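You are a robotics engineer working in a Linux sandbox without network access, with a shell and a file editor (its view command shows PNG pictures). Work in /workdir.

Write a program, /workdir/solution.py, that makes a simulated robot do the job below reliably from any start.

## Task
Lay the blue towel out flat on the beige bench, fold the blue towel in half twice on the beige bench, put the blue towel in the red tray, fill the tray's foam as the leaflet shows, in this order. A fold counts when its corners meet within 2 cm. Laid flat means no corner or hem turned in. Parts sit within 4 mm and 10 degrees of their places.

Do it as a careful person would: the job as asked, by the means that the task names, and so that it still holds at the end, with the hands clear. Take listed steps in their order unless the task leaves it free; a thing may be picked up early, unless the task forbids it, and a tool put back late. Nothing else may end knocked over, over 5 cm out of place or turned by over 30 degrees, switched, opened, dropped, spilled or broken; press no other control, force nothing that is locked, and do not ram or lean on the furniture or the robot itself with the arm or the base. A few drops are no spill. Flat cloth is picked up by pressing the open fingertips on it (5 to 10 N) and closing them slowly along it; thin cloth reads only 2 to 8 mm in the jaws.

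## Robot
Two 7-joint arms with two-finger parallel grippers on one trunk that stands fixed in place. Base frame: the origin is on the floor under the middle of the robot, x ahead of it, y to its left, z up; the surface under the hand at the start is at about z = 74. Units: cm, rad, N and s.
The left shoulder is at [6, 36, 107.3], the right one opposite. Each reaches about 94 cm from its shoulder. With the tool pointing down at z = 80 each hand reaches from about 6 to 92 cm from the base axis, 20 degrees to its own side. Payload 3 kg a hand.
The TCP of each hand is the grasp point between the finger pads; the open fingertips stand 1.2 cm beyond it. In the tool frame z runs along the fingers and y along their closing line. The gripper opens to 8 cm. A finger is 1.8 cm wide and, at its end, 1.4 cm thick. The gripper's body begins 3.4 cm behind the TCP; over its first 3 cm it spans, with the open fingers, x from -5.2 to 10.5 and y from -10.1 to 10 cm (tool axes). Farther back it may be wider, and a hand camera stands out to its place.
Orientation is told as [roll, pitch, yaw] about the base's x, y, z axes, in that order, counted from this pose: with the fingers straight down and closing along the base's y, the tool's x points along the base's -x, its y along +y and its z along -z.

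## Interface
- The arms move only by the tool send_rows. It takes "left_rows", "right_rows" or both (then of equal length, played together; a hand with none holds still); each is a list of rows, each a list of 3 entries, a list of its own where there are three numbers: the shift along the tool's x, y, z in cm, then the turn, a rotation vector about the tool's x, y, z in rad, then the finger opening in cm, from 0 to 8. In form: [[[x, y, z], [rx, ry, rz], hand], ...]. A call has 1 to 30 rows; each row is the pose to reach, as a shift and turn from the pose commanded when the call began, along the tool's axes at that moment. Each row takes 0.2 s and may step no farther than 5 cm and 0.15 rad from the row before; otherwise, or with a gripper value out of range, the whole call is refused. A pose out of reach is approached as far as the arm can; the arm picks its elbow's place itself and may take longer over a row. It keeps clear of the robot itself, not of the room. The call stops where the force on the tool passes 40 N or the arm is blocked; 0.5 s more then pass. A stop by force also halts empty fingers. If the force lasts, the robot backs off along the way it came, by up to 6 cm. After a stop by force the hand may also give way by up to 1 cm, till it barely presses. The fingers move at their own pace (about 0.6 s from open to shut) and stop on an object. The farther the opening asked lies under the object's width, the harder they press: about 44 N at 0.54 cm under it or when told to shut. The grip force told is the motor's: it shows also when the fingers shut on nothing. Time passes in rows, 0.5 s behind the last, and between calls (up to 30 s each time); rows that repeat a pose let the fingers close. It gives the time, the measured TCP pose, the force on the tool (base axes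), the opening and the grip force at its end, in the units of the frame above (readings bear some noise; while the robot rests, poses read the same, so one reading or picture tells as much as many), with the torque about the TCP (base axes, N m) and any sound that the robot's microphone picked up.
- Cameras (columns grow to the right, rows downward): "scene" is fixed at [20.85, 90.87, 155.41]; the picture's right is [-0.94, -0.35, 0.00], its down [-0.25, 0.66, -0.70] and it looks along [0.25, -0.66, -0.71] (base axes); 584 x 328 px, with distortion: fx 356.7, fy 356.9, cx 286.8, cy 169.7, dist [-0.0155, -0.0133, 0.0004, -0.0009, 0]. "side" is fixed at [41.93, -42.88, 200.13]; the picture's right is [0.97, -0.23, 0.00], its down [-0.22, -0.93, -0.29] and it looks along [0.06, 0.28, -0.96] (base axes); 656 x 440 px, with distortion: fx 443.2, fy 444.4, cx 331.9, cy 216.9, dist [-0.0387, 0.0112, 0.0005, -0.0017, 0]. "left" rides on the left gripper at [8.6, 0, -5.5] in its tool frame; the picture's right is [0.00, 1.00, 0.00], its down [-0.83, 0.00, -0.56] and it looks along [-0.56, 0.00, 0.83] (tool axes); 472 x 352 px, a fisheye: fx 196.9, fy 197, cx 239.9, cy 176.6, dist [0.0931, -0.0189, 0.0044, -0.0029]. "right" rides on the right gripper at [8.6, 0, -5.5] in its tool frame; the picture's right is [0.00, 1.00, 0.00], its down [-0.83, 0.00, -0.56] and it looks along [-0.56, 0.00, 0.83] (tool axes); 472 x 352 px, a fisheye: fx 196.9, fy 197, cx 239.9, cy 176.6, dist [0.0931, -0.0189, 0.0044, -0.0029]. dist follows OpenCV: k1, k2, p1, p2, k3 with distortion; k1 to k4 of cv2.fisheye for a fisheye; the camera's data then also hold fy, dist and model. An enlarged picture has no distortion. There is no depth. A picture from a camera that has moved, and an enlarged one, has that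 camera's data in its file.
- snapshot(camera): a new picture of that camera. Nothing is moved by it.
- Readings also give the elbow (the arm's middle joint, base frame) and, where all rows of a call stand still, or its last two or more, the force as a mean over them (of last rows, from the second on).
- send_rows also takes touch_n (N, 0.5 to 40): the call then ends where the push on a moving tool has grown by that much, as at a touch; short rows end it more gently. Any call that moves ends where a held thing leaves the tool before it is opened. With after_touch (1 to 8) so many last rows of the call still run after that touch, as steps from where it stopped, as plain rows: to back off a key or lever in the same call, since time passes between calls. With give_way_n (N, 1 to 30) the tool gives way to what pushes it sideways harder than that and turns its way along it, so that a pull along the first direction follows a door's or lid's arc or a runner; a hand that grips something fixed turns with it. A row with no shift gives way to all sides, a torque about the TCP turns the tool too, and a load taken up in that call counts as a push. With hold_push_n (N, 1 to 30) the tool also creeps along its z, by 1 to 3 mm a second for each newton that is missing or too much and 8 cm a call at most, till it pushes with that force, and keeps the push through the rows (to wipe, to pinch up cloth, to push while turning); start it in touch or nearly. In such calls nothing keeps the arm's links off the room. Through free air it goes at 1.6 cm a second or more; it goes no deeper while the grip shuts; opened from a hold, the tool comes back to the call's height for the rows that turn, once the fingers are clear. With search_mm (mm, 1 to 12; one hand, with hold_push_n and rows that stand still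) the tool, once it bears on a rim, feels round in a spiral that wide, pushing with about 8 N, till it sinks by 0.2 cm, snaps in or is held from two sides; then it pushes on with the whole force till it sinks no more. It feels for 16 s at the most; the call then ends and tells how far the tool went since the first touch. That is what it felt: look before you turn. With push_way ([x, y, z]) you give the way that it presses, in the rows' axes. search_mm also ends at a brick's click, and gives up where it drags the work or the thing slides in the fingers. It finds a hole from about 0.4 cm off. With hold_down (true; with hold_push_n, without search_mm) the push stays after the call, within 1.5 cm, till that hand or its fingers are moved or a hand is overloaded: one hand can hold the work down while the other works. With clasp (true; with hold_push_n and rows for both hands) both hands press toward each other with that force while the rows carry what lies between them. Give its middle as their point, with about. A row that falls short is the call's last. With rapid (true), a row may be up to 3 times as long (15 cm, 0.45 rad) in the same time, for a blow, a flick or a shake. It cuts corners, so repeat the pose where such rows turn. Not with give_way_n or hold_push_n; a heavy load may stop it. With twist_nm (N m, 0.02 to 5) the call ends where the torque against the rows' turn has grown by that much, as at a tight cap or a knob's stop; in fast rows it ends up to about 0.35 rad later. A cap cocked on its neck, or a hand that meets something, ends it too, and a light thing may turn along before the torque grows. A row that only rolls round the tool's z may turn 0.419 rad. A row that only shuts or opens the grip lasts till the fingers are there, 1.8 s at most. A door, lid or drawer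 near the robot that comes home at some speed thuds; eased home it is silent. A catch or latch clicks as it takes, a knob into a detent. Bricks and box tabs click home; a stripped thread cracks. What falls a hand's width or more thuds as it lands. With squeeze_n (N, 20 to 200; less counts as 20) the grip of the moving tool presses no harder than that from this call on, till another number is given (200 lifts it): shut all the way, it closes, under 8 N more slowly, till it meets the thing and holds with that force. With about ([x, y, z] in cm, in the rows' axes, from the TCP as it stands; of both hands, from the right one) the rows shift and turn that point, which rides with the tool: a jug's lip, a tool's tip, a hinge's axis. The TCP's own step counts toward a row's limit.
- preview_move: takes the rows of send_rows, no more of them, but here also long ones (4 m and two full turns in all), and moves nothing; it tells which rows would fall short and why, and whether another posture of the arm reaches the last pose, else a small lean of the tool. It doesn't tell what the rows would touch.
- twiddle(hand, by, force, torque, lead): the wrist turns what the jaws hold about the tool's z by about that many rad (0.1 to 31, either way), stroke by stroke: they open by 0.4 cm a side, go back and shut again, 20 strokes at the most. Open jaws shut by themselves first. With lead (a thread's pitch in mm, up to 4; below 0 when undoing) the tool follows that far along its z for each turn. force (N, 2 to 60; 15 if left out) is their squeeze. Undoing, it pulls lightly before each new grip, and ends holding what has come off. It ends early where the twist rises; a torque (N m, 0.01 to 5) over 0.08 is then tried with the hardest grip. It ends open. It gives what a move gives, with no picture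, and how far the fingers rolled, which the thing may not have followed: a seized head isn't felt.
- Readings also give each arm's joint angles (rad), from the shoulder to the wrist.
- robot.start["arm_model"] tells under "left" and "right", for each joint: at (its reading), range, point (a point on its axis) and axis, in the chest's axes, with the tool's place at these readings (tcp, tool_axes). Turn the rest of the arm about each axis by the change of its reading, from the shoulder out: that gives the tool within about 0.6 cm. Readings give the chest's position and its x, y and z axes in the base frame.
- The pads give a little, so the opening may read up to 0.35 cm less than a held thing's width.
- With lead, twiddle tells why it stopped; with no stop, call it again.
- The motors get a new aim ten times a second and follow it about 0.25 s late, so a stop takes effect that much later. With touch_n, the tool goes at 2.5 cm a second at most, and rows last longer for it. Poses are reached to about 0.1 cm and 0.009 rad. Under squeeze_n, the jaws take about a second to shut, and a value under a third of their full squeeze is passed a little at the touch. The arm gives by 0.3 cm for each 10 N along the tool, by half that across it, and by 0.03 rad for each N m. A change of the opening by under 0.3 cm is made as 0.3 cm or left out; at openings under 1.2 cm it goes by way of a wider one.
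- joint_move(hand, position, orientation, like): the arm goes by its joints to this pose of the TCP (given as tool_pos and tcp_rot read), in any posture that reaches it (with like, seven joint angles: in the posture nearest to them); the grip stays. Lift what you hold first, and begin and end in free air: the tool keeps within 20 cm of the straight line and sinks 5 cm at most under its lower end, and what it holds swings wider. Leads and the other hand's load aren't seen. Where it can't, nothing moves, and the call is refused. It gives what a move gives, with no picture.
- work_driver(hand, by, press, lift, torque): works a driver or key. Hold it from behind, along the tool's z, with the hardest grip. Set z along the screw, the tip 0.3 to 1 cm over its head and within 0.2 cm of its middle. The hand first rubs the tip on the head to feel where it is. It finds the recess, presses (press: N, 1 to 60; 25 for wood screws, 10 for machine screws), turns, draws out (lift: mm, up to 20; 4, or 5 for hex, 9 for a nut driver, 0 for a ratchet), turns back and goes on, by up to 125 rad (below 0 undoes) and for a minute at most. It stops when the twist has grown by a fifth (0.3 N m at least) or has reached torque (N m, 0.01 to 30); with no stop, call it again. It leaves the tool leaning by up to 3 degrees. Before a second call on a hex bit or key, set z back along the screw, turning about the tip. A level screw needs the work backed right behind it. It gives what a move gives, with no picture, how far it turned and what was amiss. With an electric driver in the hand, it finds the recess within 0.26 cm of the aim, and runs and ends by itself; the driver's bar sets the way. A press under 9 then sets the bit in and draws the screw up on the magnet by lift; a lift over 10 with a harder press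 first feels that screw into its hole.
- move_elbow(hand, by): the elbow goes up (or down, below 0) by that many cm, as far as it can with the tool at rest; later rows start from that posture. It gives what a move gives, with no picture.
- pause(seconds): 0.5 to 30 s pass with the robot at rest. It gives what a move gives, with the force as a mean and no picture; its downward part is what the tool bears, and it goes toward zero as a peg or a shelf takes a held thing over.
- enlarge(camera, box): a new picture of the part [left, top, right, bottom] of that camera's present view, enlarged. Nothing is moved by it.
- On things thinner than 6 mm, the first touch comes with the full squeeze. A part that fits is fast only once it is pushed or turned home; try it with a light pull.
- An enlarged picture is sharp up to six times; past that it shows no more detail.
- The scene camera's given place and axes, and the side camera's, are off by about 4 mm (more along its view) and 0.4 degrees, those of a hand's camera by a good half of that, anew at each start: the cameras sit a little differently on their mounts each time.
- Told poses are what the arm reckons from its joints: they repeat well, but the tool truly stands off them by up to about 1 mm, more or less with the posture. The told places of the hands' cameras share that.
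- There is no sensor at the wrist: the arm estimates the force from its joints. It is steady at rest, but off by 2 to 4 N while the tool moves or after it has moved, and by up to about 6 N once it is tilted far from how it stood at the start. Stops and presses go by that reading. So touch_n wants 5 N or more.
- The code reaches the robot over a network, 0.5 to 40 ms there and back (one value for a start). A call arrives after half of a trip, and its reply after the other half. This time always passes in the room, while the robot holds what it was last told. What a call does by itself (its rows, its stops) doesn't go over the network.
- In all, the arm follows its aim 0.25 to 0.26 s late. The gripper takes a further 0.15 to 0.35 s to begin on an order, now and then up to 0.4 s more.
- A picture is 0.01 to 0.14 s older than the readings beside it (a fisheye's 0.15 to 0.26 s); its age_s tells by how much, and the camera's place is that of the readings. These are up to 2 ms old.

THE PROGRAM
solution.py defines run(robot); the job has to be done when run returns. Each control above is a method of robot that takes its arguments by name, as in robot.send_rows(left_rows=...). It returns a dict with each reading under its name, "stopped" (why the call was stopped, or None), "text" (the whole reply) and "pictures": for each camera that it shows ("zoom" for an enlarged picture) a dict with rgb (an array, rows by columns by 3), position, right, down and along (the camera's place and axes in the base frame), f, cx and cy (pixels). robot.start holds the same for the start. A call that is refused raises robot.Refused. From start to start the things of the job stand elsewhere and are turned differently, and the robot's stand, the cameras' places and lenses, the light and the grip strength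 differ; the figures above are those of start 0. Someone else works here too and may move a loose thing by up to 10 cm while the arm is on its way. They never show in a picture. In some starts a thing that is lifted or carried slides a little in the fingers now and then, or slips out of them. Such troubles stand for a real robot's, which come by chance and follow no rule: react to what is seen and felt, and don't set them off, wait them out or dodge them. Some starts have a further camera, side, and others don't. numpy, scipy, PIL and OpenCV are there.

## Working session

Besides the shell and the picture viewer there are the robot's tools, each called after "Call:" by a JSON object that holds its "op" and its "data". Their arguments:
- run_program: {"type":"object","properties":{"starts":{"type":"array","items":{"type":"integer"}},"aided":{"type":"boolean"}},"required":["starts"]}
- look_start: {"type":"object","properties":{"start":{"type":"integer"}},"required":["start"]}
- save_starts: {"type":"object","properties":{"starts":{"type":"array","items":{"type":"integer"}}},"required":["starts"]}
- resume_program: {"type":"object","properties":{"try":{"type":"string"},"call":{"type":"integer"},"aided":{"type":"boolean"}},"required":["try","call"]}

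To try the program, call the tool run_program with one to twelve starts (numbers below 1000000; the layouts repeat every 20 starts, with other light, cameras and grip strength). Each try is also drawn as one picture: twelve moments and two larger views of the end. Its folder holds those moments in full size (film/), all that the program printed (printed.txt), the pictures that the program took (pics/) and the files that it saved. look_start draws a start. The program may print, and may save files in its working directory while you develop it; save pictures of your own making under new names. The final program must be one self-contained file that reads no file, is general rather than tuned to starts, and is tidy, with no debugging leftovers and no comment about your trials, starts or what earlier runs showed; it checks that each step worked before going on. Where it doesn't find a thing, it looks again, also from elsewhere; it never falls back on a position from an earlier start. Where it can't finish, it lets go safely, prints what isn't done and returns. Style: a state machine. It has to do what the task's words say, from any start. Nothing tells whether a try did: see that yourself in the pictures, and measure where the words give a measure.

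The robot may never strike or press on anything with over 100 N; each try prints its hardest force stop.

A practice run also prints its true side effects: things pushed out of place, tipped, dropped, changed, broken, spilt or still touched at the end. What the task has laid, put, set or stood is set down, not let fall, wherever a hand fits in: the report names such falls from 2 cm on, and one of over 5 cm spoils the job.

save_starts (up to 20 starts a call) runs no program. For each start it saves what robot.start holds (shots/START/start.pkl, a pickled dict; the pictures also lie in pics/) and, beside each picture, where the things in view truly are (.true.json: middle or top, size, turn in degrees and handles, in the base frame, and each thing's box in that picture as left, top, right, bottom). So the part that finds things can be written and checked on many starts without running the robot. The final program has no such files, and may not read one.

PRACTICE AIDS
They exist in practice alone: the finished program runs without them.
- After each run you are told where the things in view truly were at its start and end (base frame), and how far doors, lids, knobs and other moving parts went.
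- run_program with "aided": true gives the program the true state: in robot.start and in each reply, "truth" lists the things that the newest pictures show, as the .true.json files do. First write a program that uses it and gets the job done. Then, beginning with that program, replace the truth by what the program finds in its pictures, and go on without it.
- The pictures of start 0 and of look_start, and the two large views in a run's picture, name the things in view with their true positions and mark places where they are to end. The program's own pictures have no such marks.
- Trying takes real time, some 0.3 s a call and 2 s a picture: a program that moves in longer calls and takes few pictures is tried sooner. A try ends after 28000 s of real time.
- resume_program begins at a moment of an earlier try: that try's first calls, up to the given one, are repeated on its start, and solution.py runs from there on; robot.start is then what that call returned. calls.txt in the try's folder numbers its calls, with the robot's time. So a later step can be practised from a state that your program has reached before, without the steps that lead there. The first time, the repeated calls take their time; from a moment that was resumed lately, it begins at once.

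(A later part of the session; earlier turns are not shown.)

```bash
cd /workdir; cat src/2_rig.py src/3_parts.py
```

```text
# ---------------------------------------------------------------- the arms

class Rig:
    """The two arms, moved through waypoints in the base frame."""

    def __init__(self, robot):
        self.robot = robot
        self.pos, self.axes, self.aim, self.width, self.force, self.joints = {}, {}, {}, {}, {}, {}
        self.mount, self.text = {}, ""
        self.read(robot.start)
        for h in HANDS:
            self.aim[h] = self.measured(h, min(8.0, self.width[h]))
            cam, back = dict(robot.start["pictures"][h]), self.axes[h].T
            cam["position"] = back @ (cam["position"] - self.pos[h])
            cam.update({k: back @ cam[k] for k in ("right", "down", "along")})
            self.mount[h] = cam
        self.trim = {h: np.zeros(6) for h in HANDS}

    def read(self, reply):
        self.text = reply.get("text", "")
        for h in HANDS:
            self.pos[h] = vec(*reply[h + "_tool_pos"])
            self.axes[h] = Rotation.from_euler("xyz", reply[h + "_tcp_rot"]).as_matrix() @ DOWN
            self.width[h] = reply[h + "_gripper_width"]
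            self.force[h] = vec(*reply.get(h + "_mean force", reply[h + "_ft_force"]))
            self.joints[h] = vec(*reply[h + "_joint angles"])

    def measured(self, hand, grip, about=None):
        """Where a hand is, as a waypoint; of the yaws that fit, the one nearest to about or to the wrist's turn."""
        along = self.axes[hand][:, 2]
        lean = unit(vec(along[1], -along[0])) * np.arccos(np.clip(-along[2], -1, 1))
        yaw = heading((frame(0, lean) @ DOWN).T @ self.axes[hand] @ DOWN[:, 0])
        if about is None:
            about = bearing(hand, self.pos[hand]) + SIGN[hand] * self.joints[hand][6]
        return vec(*self.pos[hand], about + wrap(yaw - about), *lean, grip)

    def attempt(self, step=4.5, turn=0.145, hold=0, options=None, **paths):
        """Runs the hands through their waypoints, together; tells whether they got to the last."""
        paths = {h: list(np.atleast_2d(w)) for h, w in paths.items()}
        now = {h: self.aim[h] for h in paths}
        rows = {h: [] for h in paths}
        for i in range(max(map(len, paths.values()))):
            goal = {h: w[min(i, len(w) - 1)] for h, w in paths.items()}
            goal = {h: np.where(np.isnan(goal[h]), now[h], goal[h]) for h in paths}
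            count = 1
            for h in paths:
                d = goal[h] - now[h]
                count = max(count, norm(d[:3]) / step, np.hypot(d[3], norm(d[4:6])) / turn + 0.05)
            for h in paths:
                line = np.linspace(now[h], goal[h], int(np.ceil(count)) + 1)[1:]
                line[:, 6] = goal[h][6]
                rows[h].extend(line)
            now = goal
        rows = {h: rows[h] + [now[h]] * hold for h in paths}
        return all(self.send({h: rows[h][first:first + 30] for h in paths}, options or {})
                   for first in range(0, len(next(iter(rows.values()))), 30))

    def move(self, **arguments):
        need(self.attempt(**arguments), "a move was cut short")

    def send(self, poses, options):
        reply = self.robot.send_rows(**{h + "_rows": self.relative(h, p) for h, p in poses.items()}, **options)
        self.read(reply)
        cut = reply["stopped"] or "approached as far" in reply["text"]
        for h, p in poses.items():
            self.aim[h] = self.measured(h, p[-1][6]) if cut or "hold_push_n" in options else p[-1]
        return not cut

    def relative(self, hand, poses):
        aim = self.aim[hand]
        back = frame(aim[3], aim[4:6]).T
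        return [[(back @ (p[:3] - aim[:3])).tolist(),
                 Rotation.from_matrix(back @ frame(p[3], p[4:6])).as_rotvec().tolist(), float(p[6])] for p in poses]

    def fingers(self, options=None, **openings):
        """Rows that only work the grippers."""
        return self.attempt(options=options, **{h: [way(grip=g) for g in np.atleast_1d(gs)] for h, gs in openings.items()})

    def posture(self, hand, goal, like):
        """Takes a hand to an upright waypoint with its joints near the given ones."""
        self.read(self.robot.joint_move(hand=hand, position=goal[:3].tolist(), orientation=[0, 0, float(goal[3])], like=list(like)))
        self.aim[hand] = self.measured(hand, self.aim[hand][6], goal[3])

    def trimmed(self, hand, cam, trim):
        """A hand's picture with its camera's place corrected by a shift and a turn in the tool's axes."""
        axes = self.axes[hand]
        turn = Rotation.from_rotvec(axes @ trim[3:]).as_matrix()
        return dict(cam, position=cam["position"] + axes @ trim[:3], **{k: turn @ cam[k] for k in ("right", "down", "along")})

    def shoot(self, hand, centre, half, z=BENCH_Z):
        """An enlarged picture of a patch of a level plane, from a hand's camera."""
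        hx, hy = np.broadcast_to(half, 2)
        patch = grid(centre[0] + vec(-hx, 0, hx), centre[1] + vec(-hy, 0, hy), [z]).reshape(-1, 3)
        uv = project(self.mount[hand], (patch - self.pos[hand]) @ self.axes[hand])
        size = np.array(self.mount[hand]["rgb"].shape[1::-1])
        low = np.clip(uv.min(0), 0, size - 20)
        high = np.clip(uv.max(0), low + 20, size)
        cam = self.robot.enlarge(camera=hand, box=[int(v) for v in (*low, *high)])["pictures"]["zoom"]
        return self.trimmed(hand, cam, self.trim[hand])

    def look(self, hand, centre, half, z=BENCH_Z, res=0.1):
        return TopView(self.shoot(hand, centre, half, z), centre, np.add(half, 2), z, res)

    def overhead(self, hand, xy, height, pitch=0.3):
        """The waypoint that puts a hand's camera over xy, or as near to that as it reaches."""
        p = vec(xy[0], xy[1], height) - frame(0, (0, pitch)) @ self.mount[hand]["position"]
        pose = way(p, p[2], 0, (0, pitch), 8)
        while norm(stretch_of(hand, pose)) > 70:
            pose[:2] += unit(SHOULDER[hand][:2] - pose[:2])
            pose[5] = max(pose[5] - 0.03, 0)
        return pose


def room(pose, obstacles):
    """The least distance between the gripper, at a waypoint, and some points."""
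    q, gap = (obstacles - pose[:3]) @ frame(pose[3], pose[4:6]), pose[6] / 2
    boxes = (((2.65, 0, -13.4), (7.85, 10.1, 10)), ((0, 0, -2.1), (1.1, gap + 2.6, 1.3)), ((0, 0, 0.2), (0.9, gap + 1.5, 1.0)))
    return min(box_distance(q - middle, half).min() for middle, half in boxes)


def stretch_of(hand, pose):
    """From an arm's shoulder to its wrist, at a waypoint."""
    along, back = frame(pose[3], pose[4:6])[:, 2], SHOULDER[hand] - pose[:3]
    return 8.8 * unit(back - along * (back @ along)) - 21.1 * along - back


def in_reach(hand, pose):
    """A waypoint, leant as much as it takes for the arm to be neither at full stretch nor folded up."""
    pose = pose.copy()
    for _ in range(20):
        span = norm(stretch_of(hand, pose))
        if 24 < span < 71.3:
            break
        pose[4:6] += leaning(SHOULDER[hand][:2] - pose[:2], 0.04 if span > 50 else -0.04)
    return pose


def strain(hand, pose):
    """A penalty for a waypoint near the limits of an arm with its elbow up."""
    turn, span = SIGN[hand] * (pose[3] - bearing(hand, pose)), norm(stretch_of(hand, pose)[:2])
    return 0.05 * abs(turn) + 20 * max(0, turn - 1.9, -3.4 - turn) + 0.3 * max(0, 24 - span) + max(0, span - 69.5)
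# ---------------------------------------------------------------- the bench and its rigid things

class Bench:
    """What is known of the bench, and the handling of the tray and the parts on it."""

    def __init__(self, rig):
        self.rig = rig
        self.paper, self.parts, self.seated = {}, {}, []
        self.tray = self.home = self.leaflet = self.edge = self.end = None
        self.heap = np.zeros((0, 3))

    # ----- finding things

    def survey(self):
        rig = self.rig
        rig.move(**{h: way(z=112) for h in HANDS})
        rig.move(left=rig.overhead("left", (48, 42), 126))
        for station in ((48, -12), (50, -35), (58, 5)):
            rig.move(hold=1, right=rig.overhead("right", station, 126))
            view = TopView(rig.robot.snapshot(camera="right")["pictures"]["right"], (55, -10), (32, 50), 76, 0.2)
            self.paper["right"] = bench_colour(view)
            reds = view.patches(is_tray(*view.tint(self.paper["right"])), 250, gap=1.0)
            if reds:
                break
        need(reds, "the tray is not in sight")
        self.tray = vec(*(reds[0].mean(0) - vec(4, 0)), BENCH_Z, 0)
        self.find_tray()
        self.home = self.tray.copy()
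        rig.move(hold=1, left=rig.overhead("left", self.tray[:2] + vec(-6, 61), 120))
        view = rig.look("left", self.tray[:2] + vec(0, 65), (27, 34))
        self.paper["left"] = bench_colour(view)
        self.edge, self.end, self.leaflet = find_bench(view, self.paper["left"], self.tray)

    def find_tray(self):
        """Places the tray by its red rim, from above."""
        for offset in ((-5, 0), (-2, 8), (-2, -8)):
            self.rig.move(hold=1, right=[way(z=max(90, self.rig.pos["right"][2])),
                                         self.rig.overhead("right", self.tray[:2] + offset, 120)])
            view = self.rig.look("right", self.tray, (28, 24), 77)
            for rim in view.patches(is_tray(*view.tint(self.paper["right"])), 250, gap=1.5)[:1]:
                pose, misfit = view.match(rim, TRAY, BENCH_Z, np.arange(-0.6, 0.61, 0.1))
                self.tray = pose
                if misfit < 0.5:
                    return
        raise Setback("the tray's rim is not in sight")

    def spot_parts(self, hand, view, wanted):
        """The wanted parts that stand on the bench in a view."""
        foot = view.eye[:2] + (view.xy - view.eye[:2]) * (view.eye[2] - BENCH_Z) / (view.eye[2] - view.z)
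        hidden = view.silhouette(posed(LEAFLET, self.leaflet), 0.3) | view.silhouette(posed(TRAY, self.tray), 0.3)
        found = find_parts(view, self.paper[hand], hidden, {part: BENCH_Z for part in wanted})
        return {part: pose for part, pose in found.items() if self.edge < pose[0] < self.edge + 50 and pose[1] < self.end}

    def find_loose(self, wanted):
        """Searches the bench from above for parts that are not in the foam."""
        missing = set(wanted)
        side = self.home[1] + 11.5
        for x, y in ((14, 50), (17, 22), (8, 64), (22, 40), (8, 5)):
            self.withdraw("right")
            self.rig.move(hold=1, left=[way(z=max(90, self.rig.pos["left"][2])),
                                        self.rig.overhead("left", (self.edge + x, side + y), 116)])
            for centre in grid(self.edge + vec(11, 29), side + y + vec(-12, 12)).reshape(-1, 2):
                view = self.rig.look("left", centre, (12, 15), 77, 0.07)
                for part, pose in self.spot_parts("left", view, self.loose()).items():
                    if (np.abs(view.cast(pose[:3] + vec(0, 0, 4)) - centre) < vec(11.5, 14.5)).all():
                        self.parts[part] = pose
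                        missing.discard(part)
            if not missing:
                return
        raise Setback("not found standing: " + ", ".join(part.name for part in missing))

    def loose(self):
        return [part for part in LEAFLET_ORDER if part not in self.seated]

    # ----- planning

    def obstacles(self, but=None):
        others = [posed(part.body, pose) for part, pose in self.parts.items() if part is not but]
        return np.vstack([posed(LEAFLET, self.leaflet), posed(TRAY, self.tray), self.heap, *others])

    def stance(self, hand, part, pose, hold, play):
        """The best waypoint to have a part at a pose between the fingers: (merit, room, waypoint)."""
        twist, tip, level = hold
        obstacles, period = self.obstacles(part), part.period or np.pi / 12
        obstacles = obstacles[np.argsort(norm(obstacles[:, :2] - pose[:2]))[:900]]
        options = []
        for yaw in wrap(pose[3] + twist, period) + period * np.arange(-int(5 / period), int(5 / period) + 1):
            grasp = way(pose, pose[2] + level, yaw, leaning(towards(yaw), tip), part.width(twist) + 2 * play)
            if strain(hand, grasp) < 8:
                clear = room(grasp, obstacles)
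                options.append((min(clear, 1.5, 3 * clear) - strain(hand, grasp), clear, grasp))
        return max(options, key=lambda option: option[0], default=(-np.inf, -np.inf, None))

    def plan(self, hand, part, goal, shallow=False):
        """Waypoints to take a part and to set it down at a goal, and the least room at either."""
        plans, highest = [], part.waist + 0.35
        for twist, tip in product((0, np.pi / 2) if part is BITS else (0,), (0, 0.35, 0.7) if part is OIL else (0, 0.3, -0.3)):
            lowest = max(2.4 if goal[2] == BENCH_Z else 3.35 + 0.6 * abs(tip), part.waist - 0.9, part.height - 3.3 / np.cos(tip))
            for level in [highest] if shallow else np.linspace(lowest, highest, 1 + int((highest - lowest) / 0.3 + 0.5)):
                take = self.stance(hand, part, self.parts[part], (twist, tip, level), 0.5 if shallow else 0.8)
                put = self.stance(hand, part, goal, (twist, tip, level), 0.45)
                merit = take[0] + put[0] - 0.3 * twist - 2 * abs(tip) - (4 if part is OIL else 1.5) * level
                plans.append((merit, take[2], put[2], min(take[1], put[1])))
        _, grasp, put, clear = max(plans, key=lambda plan: plan[0])
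        need(grasp is not None and put is not None, f"the {part.name} is out of reach")
        return grasp, put, clear

    def free_spot(self, hand, part, xs, ys):
        """A handy place in a region that keeps a part away from the others."""
        spots = grid(np.arange(*xs), np.arange(*ys)).reshape(-1, 2)
        gaps = [norm(spots - pose[:2]) - 3 * (OIL in (part, other)) for other, pose in self.parts.items() if other is not part]
        merit = np.minimum(np.min(gaps, 0), 10) - 0.03 * norm(spots - self.parts[part][:2])
        merit -= 0.5 * np.maximum(37 - norm(spots - SHOULDER[hand][:2]), 0)
        return vec(*spots[merit.argmax()], BENCH_Z, 0)

    def track(self, hand, goal, obstacles, radius):
        """Level points to a goal, over the bench and, where that is cheap, round what stands on it."""
        start = self.rig.aim[hand][:2]
        vias = grid(self.edge + np.arange(4, 28, 3), np.linspace(start[1], goal[1], 7)).reshape(-1, 2)
        sheet, best = posed(LEAFLET[:22], self.leaflet)[:, :2], (np.inf, None)
        for via in ((start + goal[:2]) / 2, *vias):
            line = np.vstack([np.linspace(a, b, 2 + int(norm(b - a) / 2.5))[1:] for a, b in ((start, via), (via, goal[:2]))])
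            tops = ((norm(line[:, None] - obstacles[:, :2]) < radius) * (obstacles[:, 2] - BENCH_Z)).max(1)
            toll = 1 + 0.6 * tops + np.maximum(35 - norm(line - SHOULDER[hand][:2]), 0)
            toll += np.maximum(10 - norm(line[:, None] - sheet).min(1), 0)
            cost = toll @ norm(np.diff(line, axis=0, prepend=[start]))
            best = min(best, (cost, np.vstack([start, line])), key=lambda option: option[0])
        return best[1]

    def travel(self, hand, goal, lowest, part=None):
        """Takes a hand, and the part in it, over a waypoint: at the lowest height, or as much higher as is needed."""
        start, obstacles = self.rig.aim[hand], self.obstacles(part)
        below, radius = (start[2] - self.parts[part][2], part.body[:, 0].max() + 3) if part else (0, 0)
        line = self.track(hand, goal, obstacles[len(LEAFLET)::3], radius)
        run = np.r_[0, np.cumsum(norm(np.diff(line, axis=0)) + 1e-3)]
        poses = start + np.outer(run / run[-1], goal - start)
        poses[:, :2], poses[:, 2], poses[:, 6] = line, lowest, self.rig.width[hand]
        for pose in poses:
            pose[2] = max(lowest, obstacles[norm(obstacles[:, :2] - pose[:2]) < radius, 2].max(initial=0) + below + 1.2)
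            if part and box_distance(pose[:2] - self.tray[:2], (20, 14)) < 0:
                pose[2] = max(pose[2], BENCH_Z + below + 4.2)
            while room(pose, obstacles) < 1.2 and pose[2] < lowest + 14:
                pose[2] += 1
        poses[:, 2] = (poses[:, 2] - 0.8 * np.abs(run[:, None] - run)).max(1)
        poses[:, 2], poses[:, 6] = np.maximum(poses[:, 2], start[2] - 0.8 * run), start[6]
        if not part:
            poses = [poses[0], *(in_reach(hand, pose) for pose in poses[:0:-2][::-1]), way(z=lowest)]
        self.rig.move(step=4.9, hold=1, **{hand: poses})

    def withdraw(self, hand):
        """Takes an empty hand up and out to its own side."""
        y = self.home[1] + (66 if hand == "left" else -8)
        rest = way((self.edge + 12, y), 104, 0, (0, 0), 8)
        if norm(self.rig.aim[hand][:3] - rest[:3]) > 1:
            self.rig.move(**{hand: [way(z=max(90, self.rig.aim[hand][2])), way(z=max(96, self.rig.aim[hand][2])), rest]})

    # ----- handling parts

    def inspect(self, hand, part, goal):
        """Looks at a part and what is round it from close above, with the hand turned to take it."""
        rig = self.rig
        grasp = self.plan(hand, part, goal)[0]
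        for _ in range(4):
            if rig.aim[hand][6] < 8:
                rig.fingers(**{hand: 8})
            self.travel(hand, way(grasp, 87, grasp[3], (0, 0), 8), 87)
            view = rig.look(hand, grasp, 8, 77, 0.05)
            found = self.spot_parts(hand, view, self.loose())
            need(part in found, f"the {part.name} is not where it was")
            self.parts.update({p: pose for p, pose in found.items() if p is part or norm(pose[:2] - grasp[:2]) < 7})
            rims = view.patches(is_towel(*view.tint(self.paper[hand])), 15)
            self.heap = np.vstack([self.heap[:0], *(np.c_[rim, np.full(len(rim), z)][::8] for rim in rims for z in (76.5, 78.5))])
            before, grasp = grasp, self.plan(hand, part, goal)[0]
            if norm(grasp[:2] - before[:2]) < 1.5 and abs(grasp[3] - before[3]) < 0.6:
                return

    def take(self, hand, part, goal, shallow=False):
        """Grips a part; gives the waypoint at which to set it down."""
        rig = self.rig
        grasp, put, clear = self.plan(hand, part, goal, shallow)
        print('take', hand[0], part.name[:3], '%.1f' % clear, np.round(grasp[:6], 1), np.round(put[3], 1), end=' ') #DEV
        need(clear > -0.5 or shallow, f"no room to take the {part.name}")
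        rig.move(**{hand: [way(grasp, 87, grasp[3], grasp[4:6], 8), way(z=BENCH_Z + part.height + 2, grip=grasp[6])]})
        need(rig.attempt(step=1.5, options={"touch_n": 8}, **{hand: grasp}) or rig.pos[hand][2] < grasp[2] + 0.25,
             f"a finger met something by the {part.name}")
        rig.fingers({"squeeze_n": 40}, **{hand: [0, 0]})
        self.check_held(hand, part, put)
        return put

    def check_held(self, hand, part, put):
        need(abs(self.rig.width[hand] - put[6] + 1) < 0.5, f"the {part.name} is not in the fingers")

    def let_go(self, hand, opening):
        self.rig.fingers(**{hand: [opening] * 3})
        self.rig.move(**{hand: in_reach(hand, self.rig.aim[hand] * [1, 1, 0, 1, 1, 1, 1] + [0, 0, 87, 0, 0, 0, 0])})

    def set_down(self, hand, part, put, goal):
        rig = self.rig
        self.check_held(hand, part, put)
        if rig.aim[hand][2] > put[2] + 1.9:
            rig.move(**{hand: way(z=put[2] + 1.7)})
        rig.attempt(step=0.4, options={"touch_n": 6}, **{hand: way(z=put[2] - 0.3)})
        print('set %.2f' % (rig.pos[hand][2] - put[2]), rig.width[hand]) #DEV
        self.parts[part] = goal
        self.let_go(hand, put[6])

    def shift(self, hand, part, goal):
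        """Stands a part elsewhere on the bench; one that leans on the towel is first eased away by its very top."""
        self.inspect(hand, part, goal)
        pose = self.parts[part]
        if norm(self.heap[:, :2] - pose[:2]).min(initial=np.inf) < part.width() / 2 + 1:
            obstacles = self.obstacles(part)[:, :2]
            aside = vec(*max(pose[:2] + 4 * COMPASS.T, key=lambda xy: norm(obstacles - xy).min()), *pose[2:])
            put = self.take(hand, part, aside, shallow=True)
            put[3:6] = self.rig.aim[hand][3:6]
            self.rig.move(step=1.0, **{hand: [way(z=put[2] + 0.5), way(put)]})
            self.set_down(hand, part, put, aside)
            self.inspect(hand, part, goal)
        put = self.take(hand, part, goal)
        self.travel(hand, put, put[2] + 1.5, part)
        self.set_down(hand, part, put, goal)

    # ----- the tray and its foam

    def slide_tray(self, goal):
        """Draws the tray to a place by the middle of its right wall."""
        rig = self.rig
        start, end = (posed([1.0, -11.2, 2.3], pose) for pose in (self.tray, goal))
        self.travel("right", way(start, 88, self.tray[3], (0, 0), 8), 88)
        rig.move(right=way(z=79.5, grip=3.4))
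        need(rig.attempt(step=1.0, options={"touch_n": 8}, right=way(z=start[2])), "a finger met the tray's rim")
        rig.fingers({"squeeze_n": 40}, right=[0, 0])
        need(0.1 < rig.width["right"] < 1.5, "the tray's wall is not in the fingers")
        rig.move(step=0.8, turn=0.04, hold=1, right=way(end, yaw=goal[3]))
        self.let_go("right", 3.0)
        self.tray = goal.copy()
        self.find_tray()
        need(norm(self.tray[:2] - goal[:2]) < 1.5, "the tray did not follow")

    def gauge_foam(self):
        """Fits the foam's pose and the right camera's seat to views of the empty pockets from several sides."""
        rig, views = self.rig, []
        middle = posed([-11, 0, 0], self.tray)[:2]
        for yaw, offset, z in ((0, 4, 92), (0, 0, 83), (1.5, 4, 90), (2.7, 3, 87)):
            rig.move(hold=2, right=way(middle + towards(yaw) * offset, max(z, 87 if self.seated else 0), yaw, (0, 0), 8))
            view = rig.look("right", middle, (6.5, 11), FOAM_Z, 0.04)
            rays = pocket_rays(view, self.tray, self.loose())
            if rays:
                views.append((view.eye, rays, rig.axes["right"]))
        need(len(views) > 2, "the foam's pockets are not in sight")

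        def misfit(p):
            tray, errors = vec(p[0], p[1], BENCH_Z, p[2]), [(p[3:] + rig.trim["right"]) * np.repeat([0.7, 30], 3)]
            for eye, rays, axes in views:
                turn = Rotation.from_rotvec(axes @ p[6:]).as_matrix()
                errors.append(pocket_misfit(eye + axes @ p[3:6], {k: r @ turn.T for k, r in rays.items()}, tray))
            return np.concatenate(errors)

        fit = least_squares(misfit, np.r_[self.tray[[0, 1, 3]], np.zeros(6)], loss="soft_l1", f_scale=0.03, x_scale="jac", max_nfev=30)
        print('gauge', fit.x, '%.3f' % np.median(np.abs(fit.fun))) #DEV
        need(np.median(np.abs(fit.fun)) < 0.07, "the foam's pockets do not match")
        self.tray[[0, 1, 3]] = fit.x[:3]
        rig.trim["right"] = rig.trim["right"] + fit.x[3:]

    def insert(self, part):
        """Takes a part from the bench and seats it in its pocket."""
        rig = self.rig
        self.inspect("right", part, pocket_of(part, self.tray))
        put = self.take("right", part, pocket_of(part, self.tray))
        self.travel("right", put, put[2] + 1.0, part)
        self.check_held("right", part, put)
        rig.move(hold=1, right=way(z=put[2] + FOAM_Z - POCKET_Z + 1.0))
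        rig.attempt(step=0.3, options={"touch_n": 8}, right=way(z=put[2] - 0.4))
        print('in', rig.pos['right'] - put[:3], rig.width['right']) #DEV
        if rig.pos["right"][2] > put[2] + 0.9:
            rig.attempt(hold=9, options={"hold_push_n": 10, "search_mm": 5, "push_way": (-rig.axes["right"][2]).tolist()}, right=way())
            print('  search', rig.pos['right'] - put[:3], rig.force['right'], rig.width['right']) #DEV
        self.parts[part] = pocket_of(part, self.tray)
        self.seated.append(part)
        self.let_go("right", put[6])
```

```bash
cd /workdir; cat src/4_towel.py src/5_job.py; cat devrun.py build.py solution.py lg.sh
```

```text
# ---------------------------------------------------------------- the towel's outline

def evened(rim):
    """A rim smoothed, anticlockwise, in steps of 0.2 cm."""
    if cv2.contourArea(rim.astype(np.float32), True) < 0:
        rim = rim[::-1]
    rim = gaussian_filter1d(rim, 1.5, axis=0, mode="wrap")
    rim = np.vstack([rim, rim[:1]])
    run = np.r_[0, np.cumsum(norm(np.diff(rim, axis=0)))]
    return np.stack([np.interp(np.arange(0, run[-1], 0.2), run, rim[:, k]) for k in (0, 1)], 1)


def area(rim):
    return cv2.contourArea(rim.astype(np.float32))


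def bends(rim, span):
    a, b = rim - np.roll(rim, span, 0), np.roll(rim, -span, 0) - rim
    return np.arctan2(a[:, 0] * b[:, 1] - a[:, 1] * b[:, 0], (a * b).sum(1))


def tips(rim):
    sharp = bends(rim, 5)
    return [i for i in range(len(rim)) if sharp[i] > 0.5 and sharp[i] == sharp.take(range(i - 6, i + 7), mode="wrap").max()]


def hems(rim):
    """Stretches of the rim that may be a whole hem, best first: (score, first index, last index)."""
    sharp, wide = bends(rim, 5), bends(rim, 12)
    found = []
    for i, j in product(tips(rim), repeat=2):
        count = (j - i) % len(rim)
        if 110 < count < 190:
            between = sharp.take(range(i + 8, i + count - 7), mode="wrap")
            rough = (np.maximum(-between - 0.2, 0) + np.maximum(between - 0.6, 0)).sum()
            score = sum(min(wide[k], 1.5) + 0.5 * min(sharp[k], 1.3) for k in (i, j))
            found.append((score - 0.2 * abs(count * 0.2 - 32) - 0.2 * rough, i, j))
    return sorted(found, reverse=True)


def chord(rim, point, direction):
    """Where a line through a point leaves the rim, backward and forward, as distances along it."""
    along = (rim[np.abs((rim - point) @ perp(direction)) < 0.4] - point) @ direction
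    need(len(along) > 1 and np.ptp(along) > 2, "the towel is not where its outline suggests")
    middle = (along.min() + along.max()) / 2
    return along[along < middle].mean(), along[along > middle].mean()


class Rectangle:
    """The rectangle along the sides of a rim; u points roughly ahead and v to the left."""

    def __init__(self, rim):
        self.rim = rim
        self.centre, _, angle = cv2.minAreaRect(rim.astype(np.float32))
        self.u = towards(wrap(np.radians(angle), np.pi / 2))
        for _ in range(2):
            sides = []
            for d in (self.u, perp(self.u), -self.u, -perp(self.u)):
                out, along = (rim - self.centre) @ d, (rim - self.centre) @ perp(d)
                side = (out > 0.3 * out.max()) & (np.abs(along) < 0.33 * np.ptp(along))
                sides.append(np.polyfit(along[side], out[side], 1) if side.sum() > 5 else (0, out.max()))
            slope, out = np.transpose(sides)
            self.centre = self.centre + self.u * (out[0] - out[2]) / 2 + perp(self.u) * (out[1] - out[3]) / 2
            self.u = towards(heading(self.u) - np.median(slope))
        self.v, self.size = perp(self.u), out[:2] + out[2:]


# ---------------------------------------------------------------- handling the towel

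ELBOW_OUT = (-0.7, 1.1, 1.4, 2.1, -1.1, 1.4, -0.3)
ELBOW_UP = (0.0, 0.1, 0.0, 2.1, 0.0, 0.9, 0.0)
ABREAST = {"left": -np.pi / 2, "right": np.pi / 2}
PRESS_Z = BENCH_Z + 1.1


class Towel:
    """The two-handed work on the towel."""

    def __init__(self, rig, bench):
        self.rig, self.bench = rig, bench
        self.centre = self.lane = None

    def ready(self, like):
        """Puts the arms, well above the bench, in a posture."""
        for hand in HANDS:
            self.rig.move(**{hand: way(z=max(92, self.rig.aim[hand][2]), grip=8)})
            goal = way((self.bench.edge + 17, self.bench.home[1] + 25 + SIGN[hand] * 22), 104, ABREAST[hand] * (like is ELBOW_OUT))
            self.rig.posture(hand, goal, like)

    def view(self, half=21, height=116):
        """The towel's rim as seen from above."""
        rig, bench = self.rig, self.bench
        rig.move(**{h: way(z=max(86, rig.aim[h][2])) for h in HANDS})
        rig.move(left=[way((min(rig.aim["left"][0], bench.edge + 20), max(rig.aim["left"][1], self.lane + 18)), 96),
                       way((max(46, bench.edge + 10), self.lane + 36), 108, -0.6, (0, 0), 8)])
        for _ in range(3):
            rig.move(hold=1, right=rig.overhead("right", (min(self.centre[0] - 2, bench.edge + 22), self.centre[1]), height))
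            view = rig.look("right", self.centre, half, BENCH_Z + 0.2)
            rims = view.patches(is_towel(*view.tint(bench.paper["right"])), 30)
            if rims:
                middle = (rims[0].min(0) + rims[0].max(0)) / 2
                whole = np.abs(rims[0] - self.centre).max() < half + 0.5
                self.centre = middle
                if whole:
                    self.last = view #DEV
                    return evened(rims[0])
            half, height = half + 6, min(height + 8, 126)
        raise Setback("the towel is not in sight")

    def pair(self, centre, z, span, splay=0.0, back=0.0):
        """Waypoints for both hands abreast, leaning apart and back toward the robot."""
        return {h: way(centre + SIGN[h] * LEFT * span / 2, z, ABREAST[h], (-SIGN[h] * splay, -back)) for h in HANDS}

    def sweep(self, *pairs, **arguments):
        """Moves both hands, with the towel, through pairs of waypoints."""
        paths = {h: [in_reach(h, np.where(np.isnan(p[h]), self.rig.aim[h], p[h])) for p in pairs] for h in HANDS}
        self.rig.move(**paths, **arguments)

    def press(self, grasps, depth=0.0):
        """Brings open fingertips down on the towel."""
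        rig = self.rig
        for hand in sorted(grasps, reverse=True):
            goal = np.r_[grasps[hand][:2], 83, grasps[hand][3:]]
            side = [way((min(goal[0], self.bench.edge + 16), max(goal[1] + 10, self.lane + 18)), 96, goal[3], goal[4:6], goal[6])]
            rig.move(**{hand: (side if hand == "left" and rig.aim[hand][2] > 100 else []) + [goal]})
        heights = {h: PRESS_Z - depth + 0.7 * norm(g[4:6]) for h, g in grasps.items()}
        rig.move(**{h: [way(z=z + 2), way(z=z + 0.9)] for h, z in heights.items()})
        rig.attempt(step=0.25, hold=1, **{h: way(z=z) for h, z in heights.items()})
        print('  press', [(round(rig.pos[h][2], 2), round(rig.force[h][2])) for h in grasps], end='') #DEV

    def pinch(self, grasps):
        """Gathers a ridge of cloth between the fingers and lifts it a little."""
        rig = self.rig
        self.press(grasps)
        rig.fingers({"squeeze_n": 200}, **{h: [*np.linspace(g[6], 1.4, 5)[1:], 0, 0, 0] for h, g in grasps.items()})
        if max(rig.width[h] for h in grasps) > 0.9:
            rig.fingers(**{h: 0 for h in grasps})
        rig.attempt(step=1.0, **{h: way(z=BENCH_Z + 4.5) for h in grasps})
        print(' lifted', [rig.width[h] for h in grasps]) #DEV
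        need(min(rig.width[h] for h in grasps) > 0.12, "a hand missed the towel")

    def tauten(self, centre, z, span, tries, splay=0.0):
        """Draws the hands apart till the towel pulls; gives the span just short of that."""
        rig = self.rig
        self.sweep(self.pair(centre, z, span, splay=splay), hold=2)
        slack = rig.force["right"][1] - rig.force["left"][1]
        for _ in range(tries):
            span += 0.6
            self.sweep(self.pair(centre, z, span, splay=splay), hold=1)
            if rig.force["right"][1] - rig.force["left"][1] - slack > 4.5:
                break
        print('  span %.1f' % span) #DEV
        return span - 0.6

    def spread(self, rim, choice):
        """Lifts the towel by the ends of a hem and draws it out on the bench toward the robot."""
        rig, edge = self.rig, self.bench.edge
        found = hems(rim)
        need(found, "no hem of the towel shows")
        _, i, j = found[min(choice, len(found) - 1)]
        grasps = {}
        for hand, (k, sense) in zip(HANDS, sorted(((i, 1), (j, -1)), key=lambda end: -rim[end[0], 1])):
            along = unit(rim[(k + sense * 22) % len(rim)] - rim[(k + sense * 3) % len(rim)])
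            yaw = ABREAST[hand] + wrap(heading(along) - ABREAST[hand])
            grasps[hand] = way(rim[k] + 1.8 * along + 1.5 * sense * perp(along), None, yaw, (0, 0), 4.0)
        self.pinch(grasps)
        rig.move(**{h: way(z=86) for h in HANDS})
        at = lambda x: vec(edge + x, self.lane)
        self.sweep(self.pair(at(24), 109, 25))
        span = self.tauten(at(24), 109, 26.4, 8)
        self.sweep(self.pair(at(40.5), 106, span, back=0.55), hold=3)
        self.sweep(*(self.pair(at(x), z, span, back=back) for x, z, back in
                     ((39.5, 103, 0.55), (33, 99, 0.35), (14, 79, 0), (9, 76.2, 0))), step=2.5)
        self.release_hem()
        self.centre = at(21)

    def release_hem(self):
        rig = self.rig
        rig.attempt(step=0.3, **{h: way(z=PRESS_Z + 0.2) for h in HANDS})
        rig.attempt(hold=2, **{h: [way(rig.aim[h][:2] - AHEAD * 2.2 * k, grip=4.4 * k) for k in np.linspace(0.2, 1, 5)] for h in HANDS})

    def straighten(self, rim):
        """Draws the near corners to their places under a fingertip each, which takes the slack out."""
        box, grasps, goals = Rectangle(rim), {}, {}
        for hand in HANDS:
            inward = -SIGN[hand] * box.v * 1.3
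            tip = rim[np.argmax(rim @ (SIGN[hand] * box.v - box.u))]
            grasps[hand] = way(tip + inward, None, ABREAST[hand] + heading(box.u), leaning(box.u, 0.04), 0.5)
            goals[hand] = way(vec(self.bench.edge + 2.5, self.lane + SIGN[hand] * (TOWEL_SIDE / 2 - 0.1)) + inward)
        self.press(grasps, -0.05)
        self.rig.attempt(step=0.8, hold=1, **goals)
        print(' drawn', [self.rig.force[h] for h in HANDS]) #DEV
# ---------------------------------------------------------------- the job

class Job:
    """The states of the job; each does its step and names the next."""

    def __init__(self, robot):
        self.rig = Rig(robot)
        self.bench = Bench(self.rig)
        self.towel = Towel(self.rig, self.bench)

    def survey(self):
        self.bench.survey()
        return "clear"

    def clear(self):
        """Stands the parts that are in the towel's way farther off."""
        bench = self.bench
        bench.find_loose(bench.loose())
        limit = bench.home[1] + 55
        for part in sorted(bench.parts, key=lambda p: -p.height):
            if bench.parts[part][1] - part.width() / 2 < limit:
                spot = bench.free_spot("left", part, (bench.edge + 4, bench.leaflet[0] - 7), (limit + 4, bench.end - 4))
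                bench.shift("left", part, spot)
        bench.withdraw("left")
        return "make_room"

    def make_room(self):
        bench, towel = self.bench, self.towel
        bench.slide_tray(bench.home - vec(0, 4.5, 0, 0))
        side = bench.tray[1] + 11.5
        towel.lane = (side + min(bench.leaflet[1], side + 39)) / 2
        towel.centre = vec(bench.edge + 22, side + 24)
        towel.ready(ELBOW_OUT)
        return "spread"
import sys,traceback,pickle,os
import main
from main import *
from dev import Spy
def guard(robot,go):
    r=Spy(robot)
    try:
        j=Job(r); j.r=r; go(j,r)
    except Setback as e: print('ABORT',e)
    except Exception: print(traceback.format_exc())
def save(j,r):
    b,t=j.bench,j.towel
    S=dict(aim={h:a.copy() for h,a in j.rig.aim.items()},trim=j.rig.trim,mount=j.rig.mount,bench={k:v for k,v in vars(b).items() if k not in('rig','parts','seated')},parts={p.name:q for p,q in b.parts.items()},seated=[p.name for p in b.seated],towel=dict(centre=t.centre,lane=t.lane))
    pickle.dump(S,open('state%d.pkl'%r.n,'wb')); return '@%d t%.0f'%(r.n,r.t)
def restore(j,run,n):
    S=pickle.load(open('/workdir/runs/%s_start%d/state%d.pkl'%(run,j.r.no,n),'rb')); P={p.name:p for p in LEAFLET_ORDER}
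    j.rig.aim,j.rig.trim,j.rig.mount=S['aim'],S['trim'],S['mount']; vars(j.bench).update(S['bench']); vars(j.towel).update(S['towel'])
    j.bench.parts={P[k]:q for k,q in S['parts'].items()}; j.bench.seated=[P[k] for k in S['seated']]
def variant(V):
    p='/workdir/tmp/count'; n=int(open(p).read()); open(p,'w').write(str(n+1)); print('variant',n,V[n%len(V)]); return V[n%len(V)]
def flatinfo(j,r,tag,rim):
    R=Rectangle(rim); r.tw(tag); r.keep(tag,(rim,j.towel.last.rgb.astype(np.uint8),j.towel.last.origin))
    C=[R.centre+R.u*a*R.size[0]/2+R.v*b*R.size[1]/2 for a,b in((-1,1),(-1,-1),(1,-1),(1,1))]
    print('   size',R.size,'area %.3f'%(area(rim)/TOWEL_SIDE**2),'gaps',np.array([norm(rim-c).min() for c in C]),'c',R.centre-[r.edge,j.towel.lane],'%.2f'%heading(R.u),save(j,r)); return R
def retry(j,f,n=3):
    for k in range(n):
        try: return f()
        except Setback as e:
            print('SETBACK',e)
            if k==n-1: raise
            for h in HANDS: j.rig.fingers(**{h:min(8,max(j.rig.aim[h][6],j.rig.width[h]+1))}); j.rig.attempt(**{h:way(z=max(88,j.rig.aim[h][2]))})
import glob,sys,re
src='\n\n'.join(open(f).read().rstrip()+'\n' for f in sorted(glob.glob('/workdir/src/*.py')))
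open('/workdir/main.py','w').write(src)
if 'final' in sys.argv:
    out=''.join(l for l in src.splitlines(True) if '#DEV' not in l and 'DBG' not in l)
    open('/workdir/solution.py','w').write(out)
import sys
sys.path.insert(0,'/workdir')
from devrun import *
def run(robot): guard(robot,go)
def go(j,r):
    j.survey(); retry(j,j.clear); retry(j,j.make_room); t=j.towel; print('lane %.1f'%(t.lane-r.ty),j.bench.leaflet[:2]-r.o[:2])
    rim=t.view(); r.tw('heap'); print(save(j,r)); t.spread(rim,0); rim=t.view(); flatinfo(j,r,'laid',rim); t.straighten(rim); flatinfo(j,r,'flat',t.view())
#!/bin/bash
for d in $(ls -d runs/$1* | sort -t t -k3 -n); do echo == ${d#runs/}; grep -v '^ *!![0-9]* stops so far[^/]*$' $d/log.txt | sed 's/ *!![0-9]* stops so far[^/]*$//; s/stops so far[^/]*\///' | grep -E "${2:-.}" | cut -c1-${3:-200}; done
```

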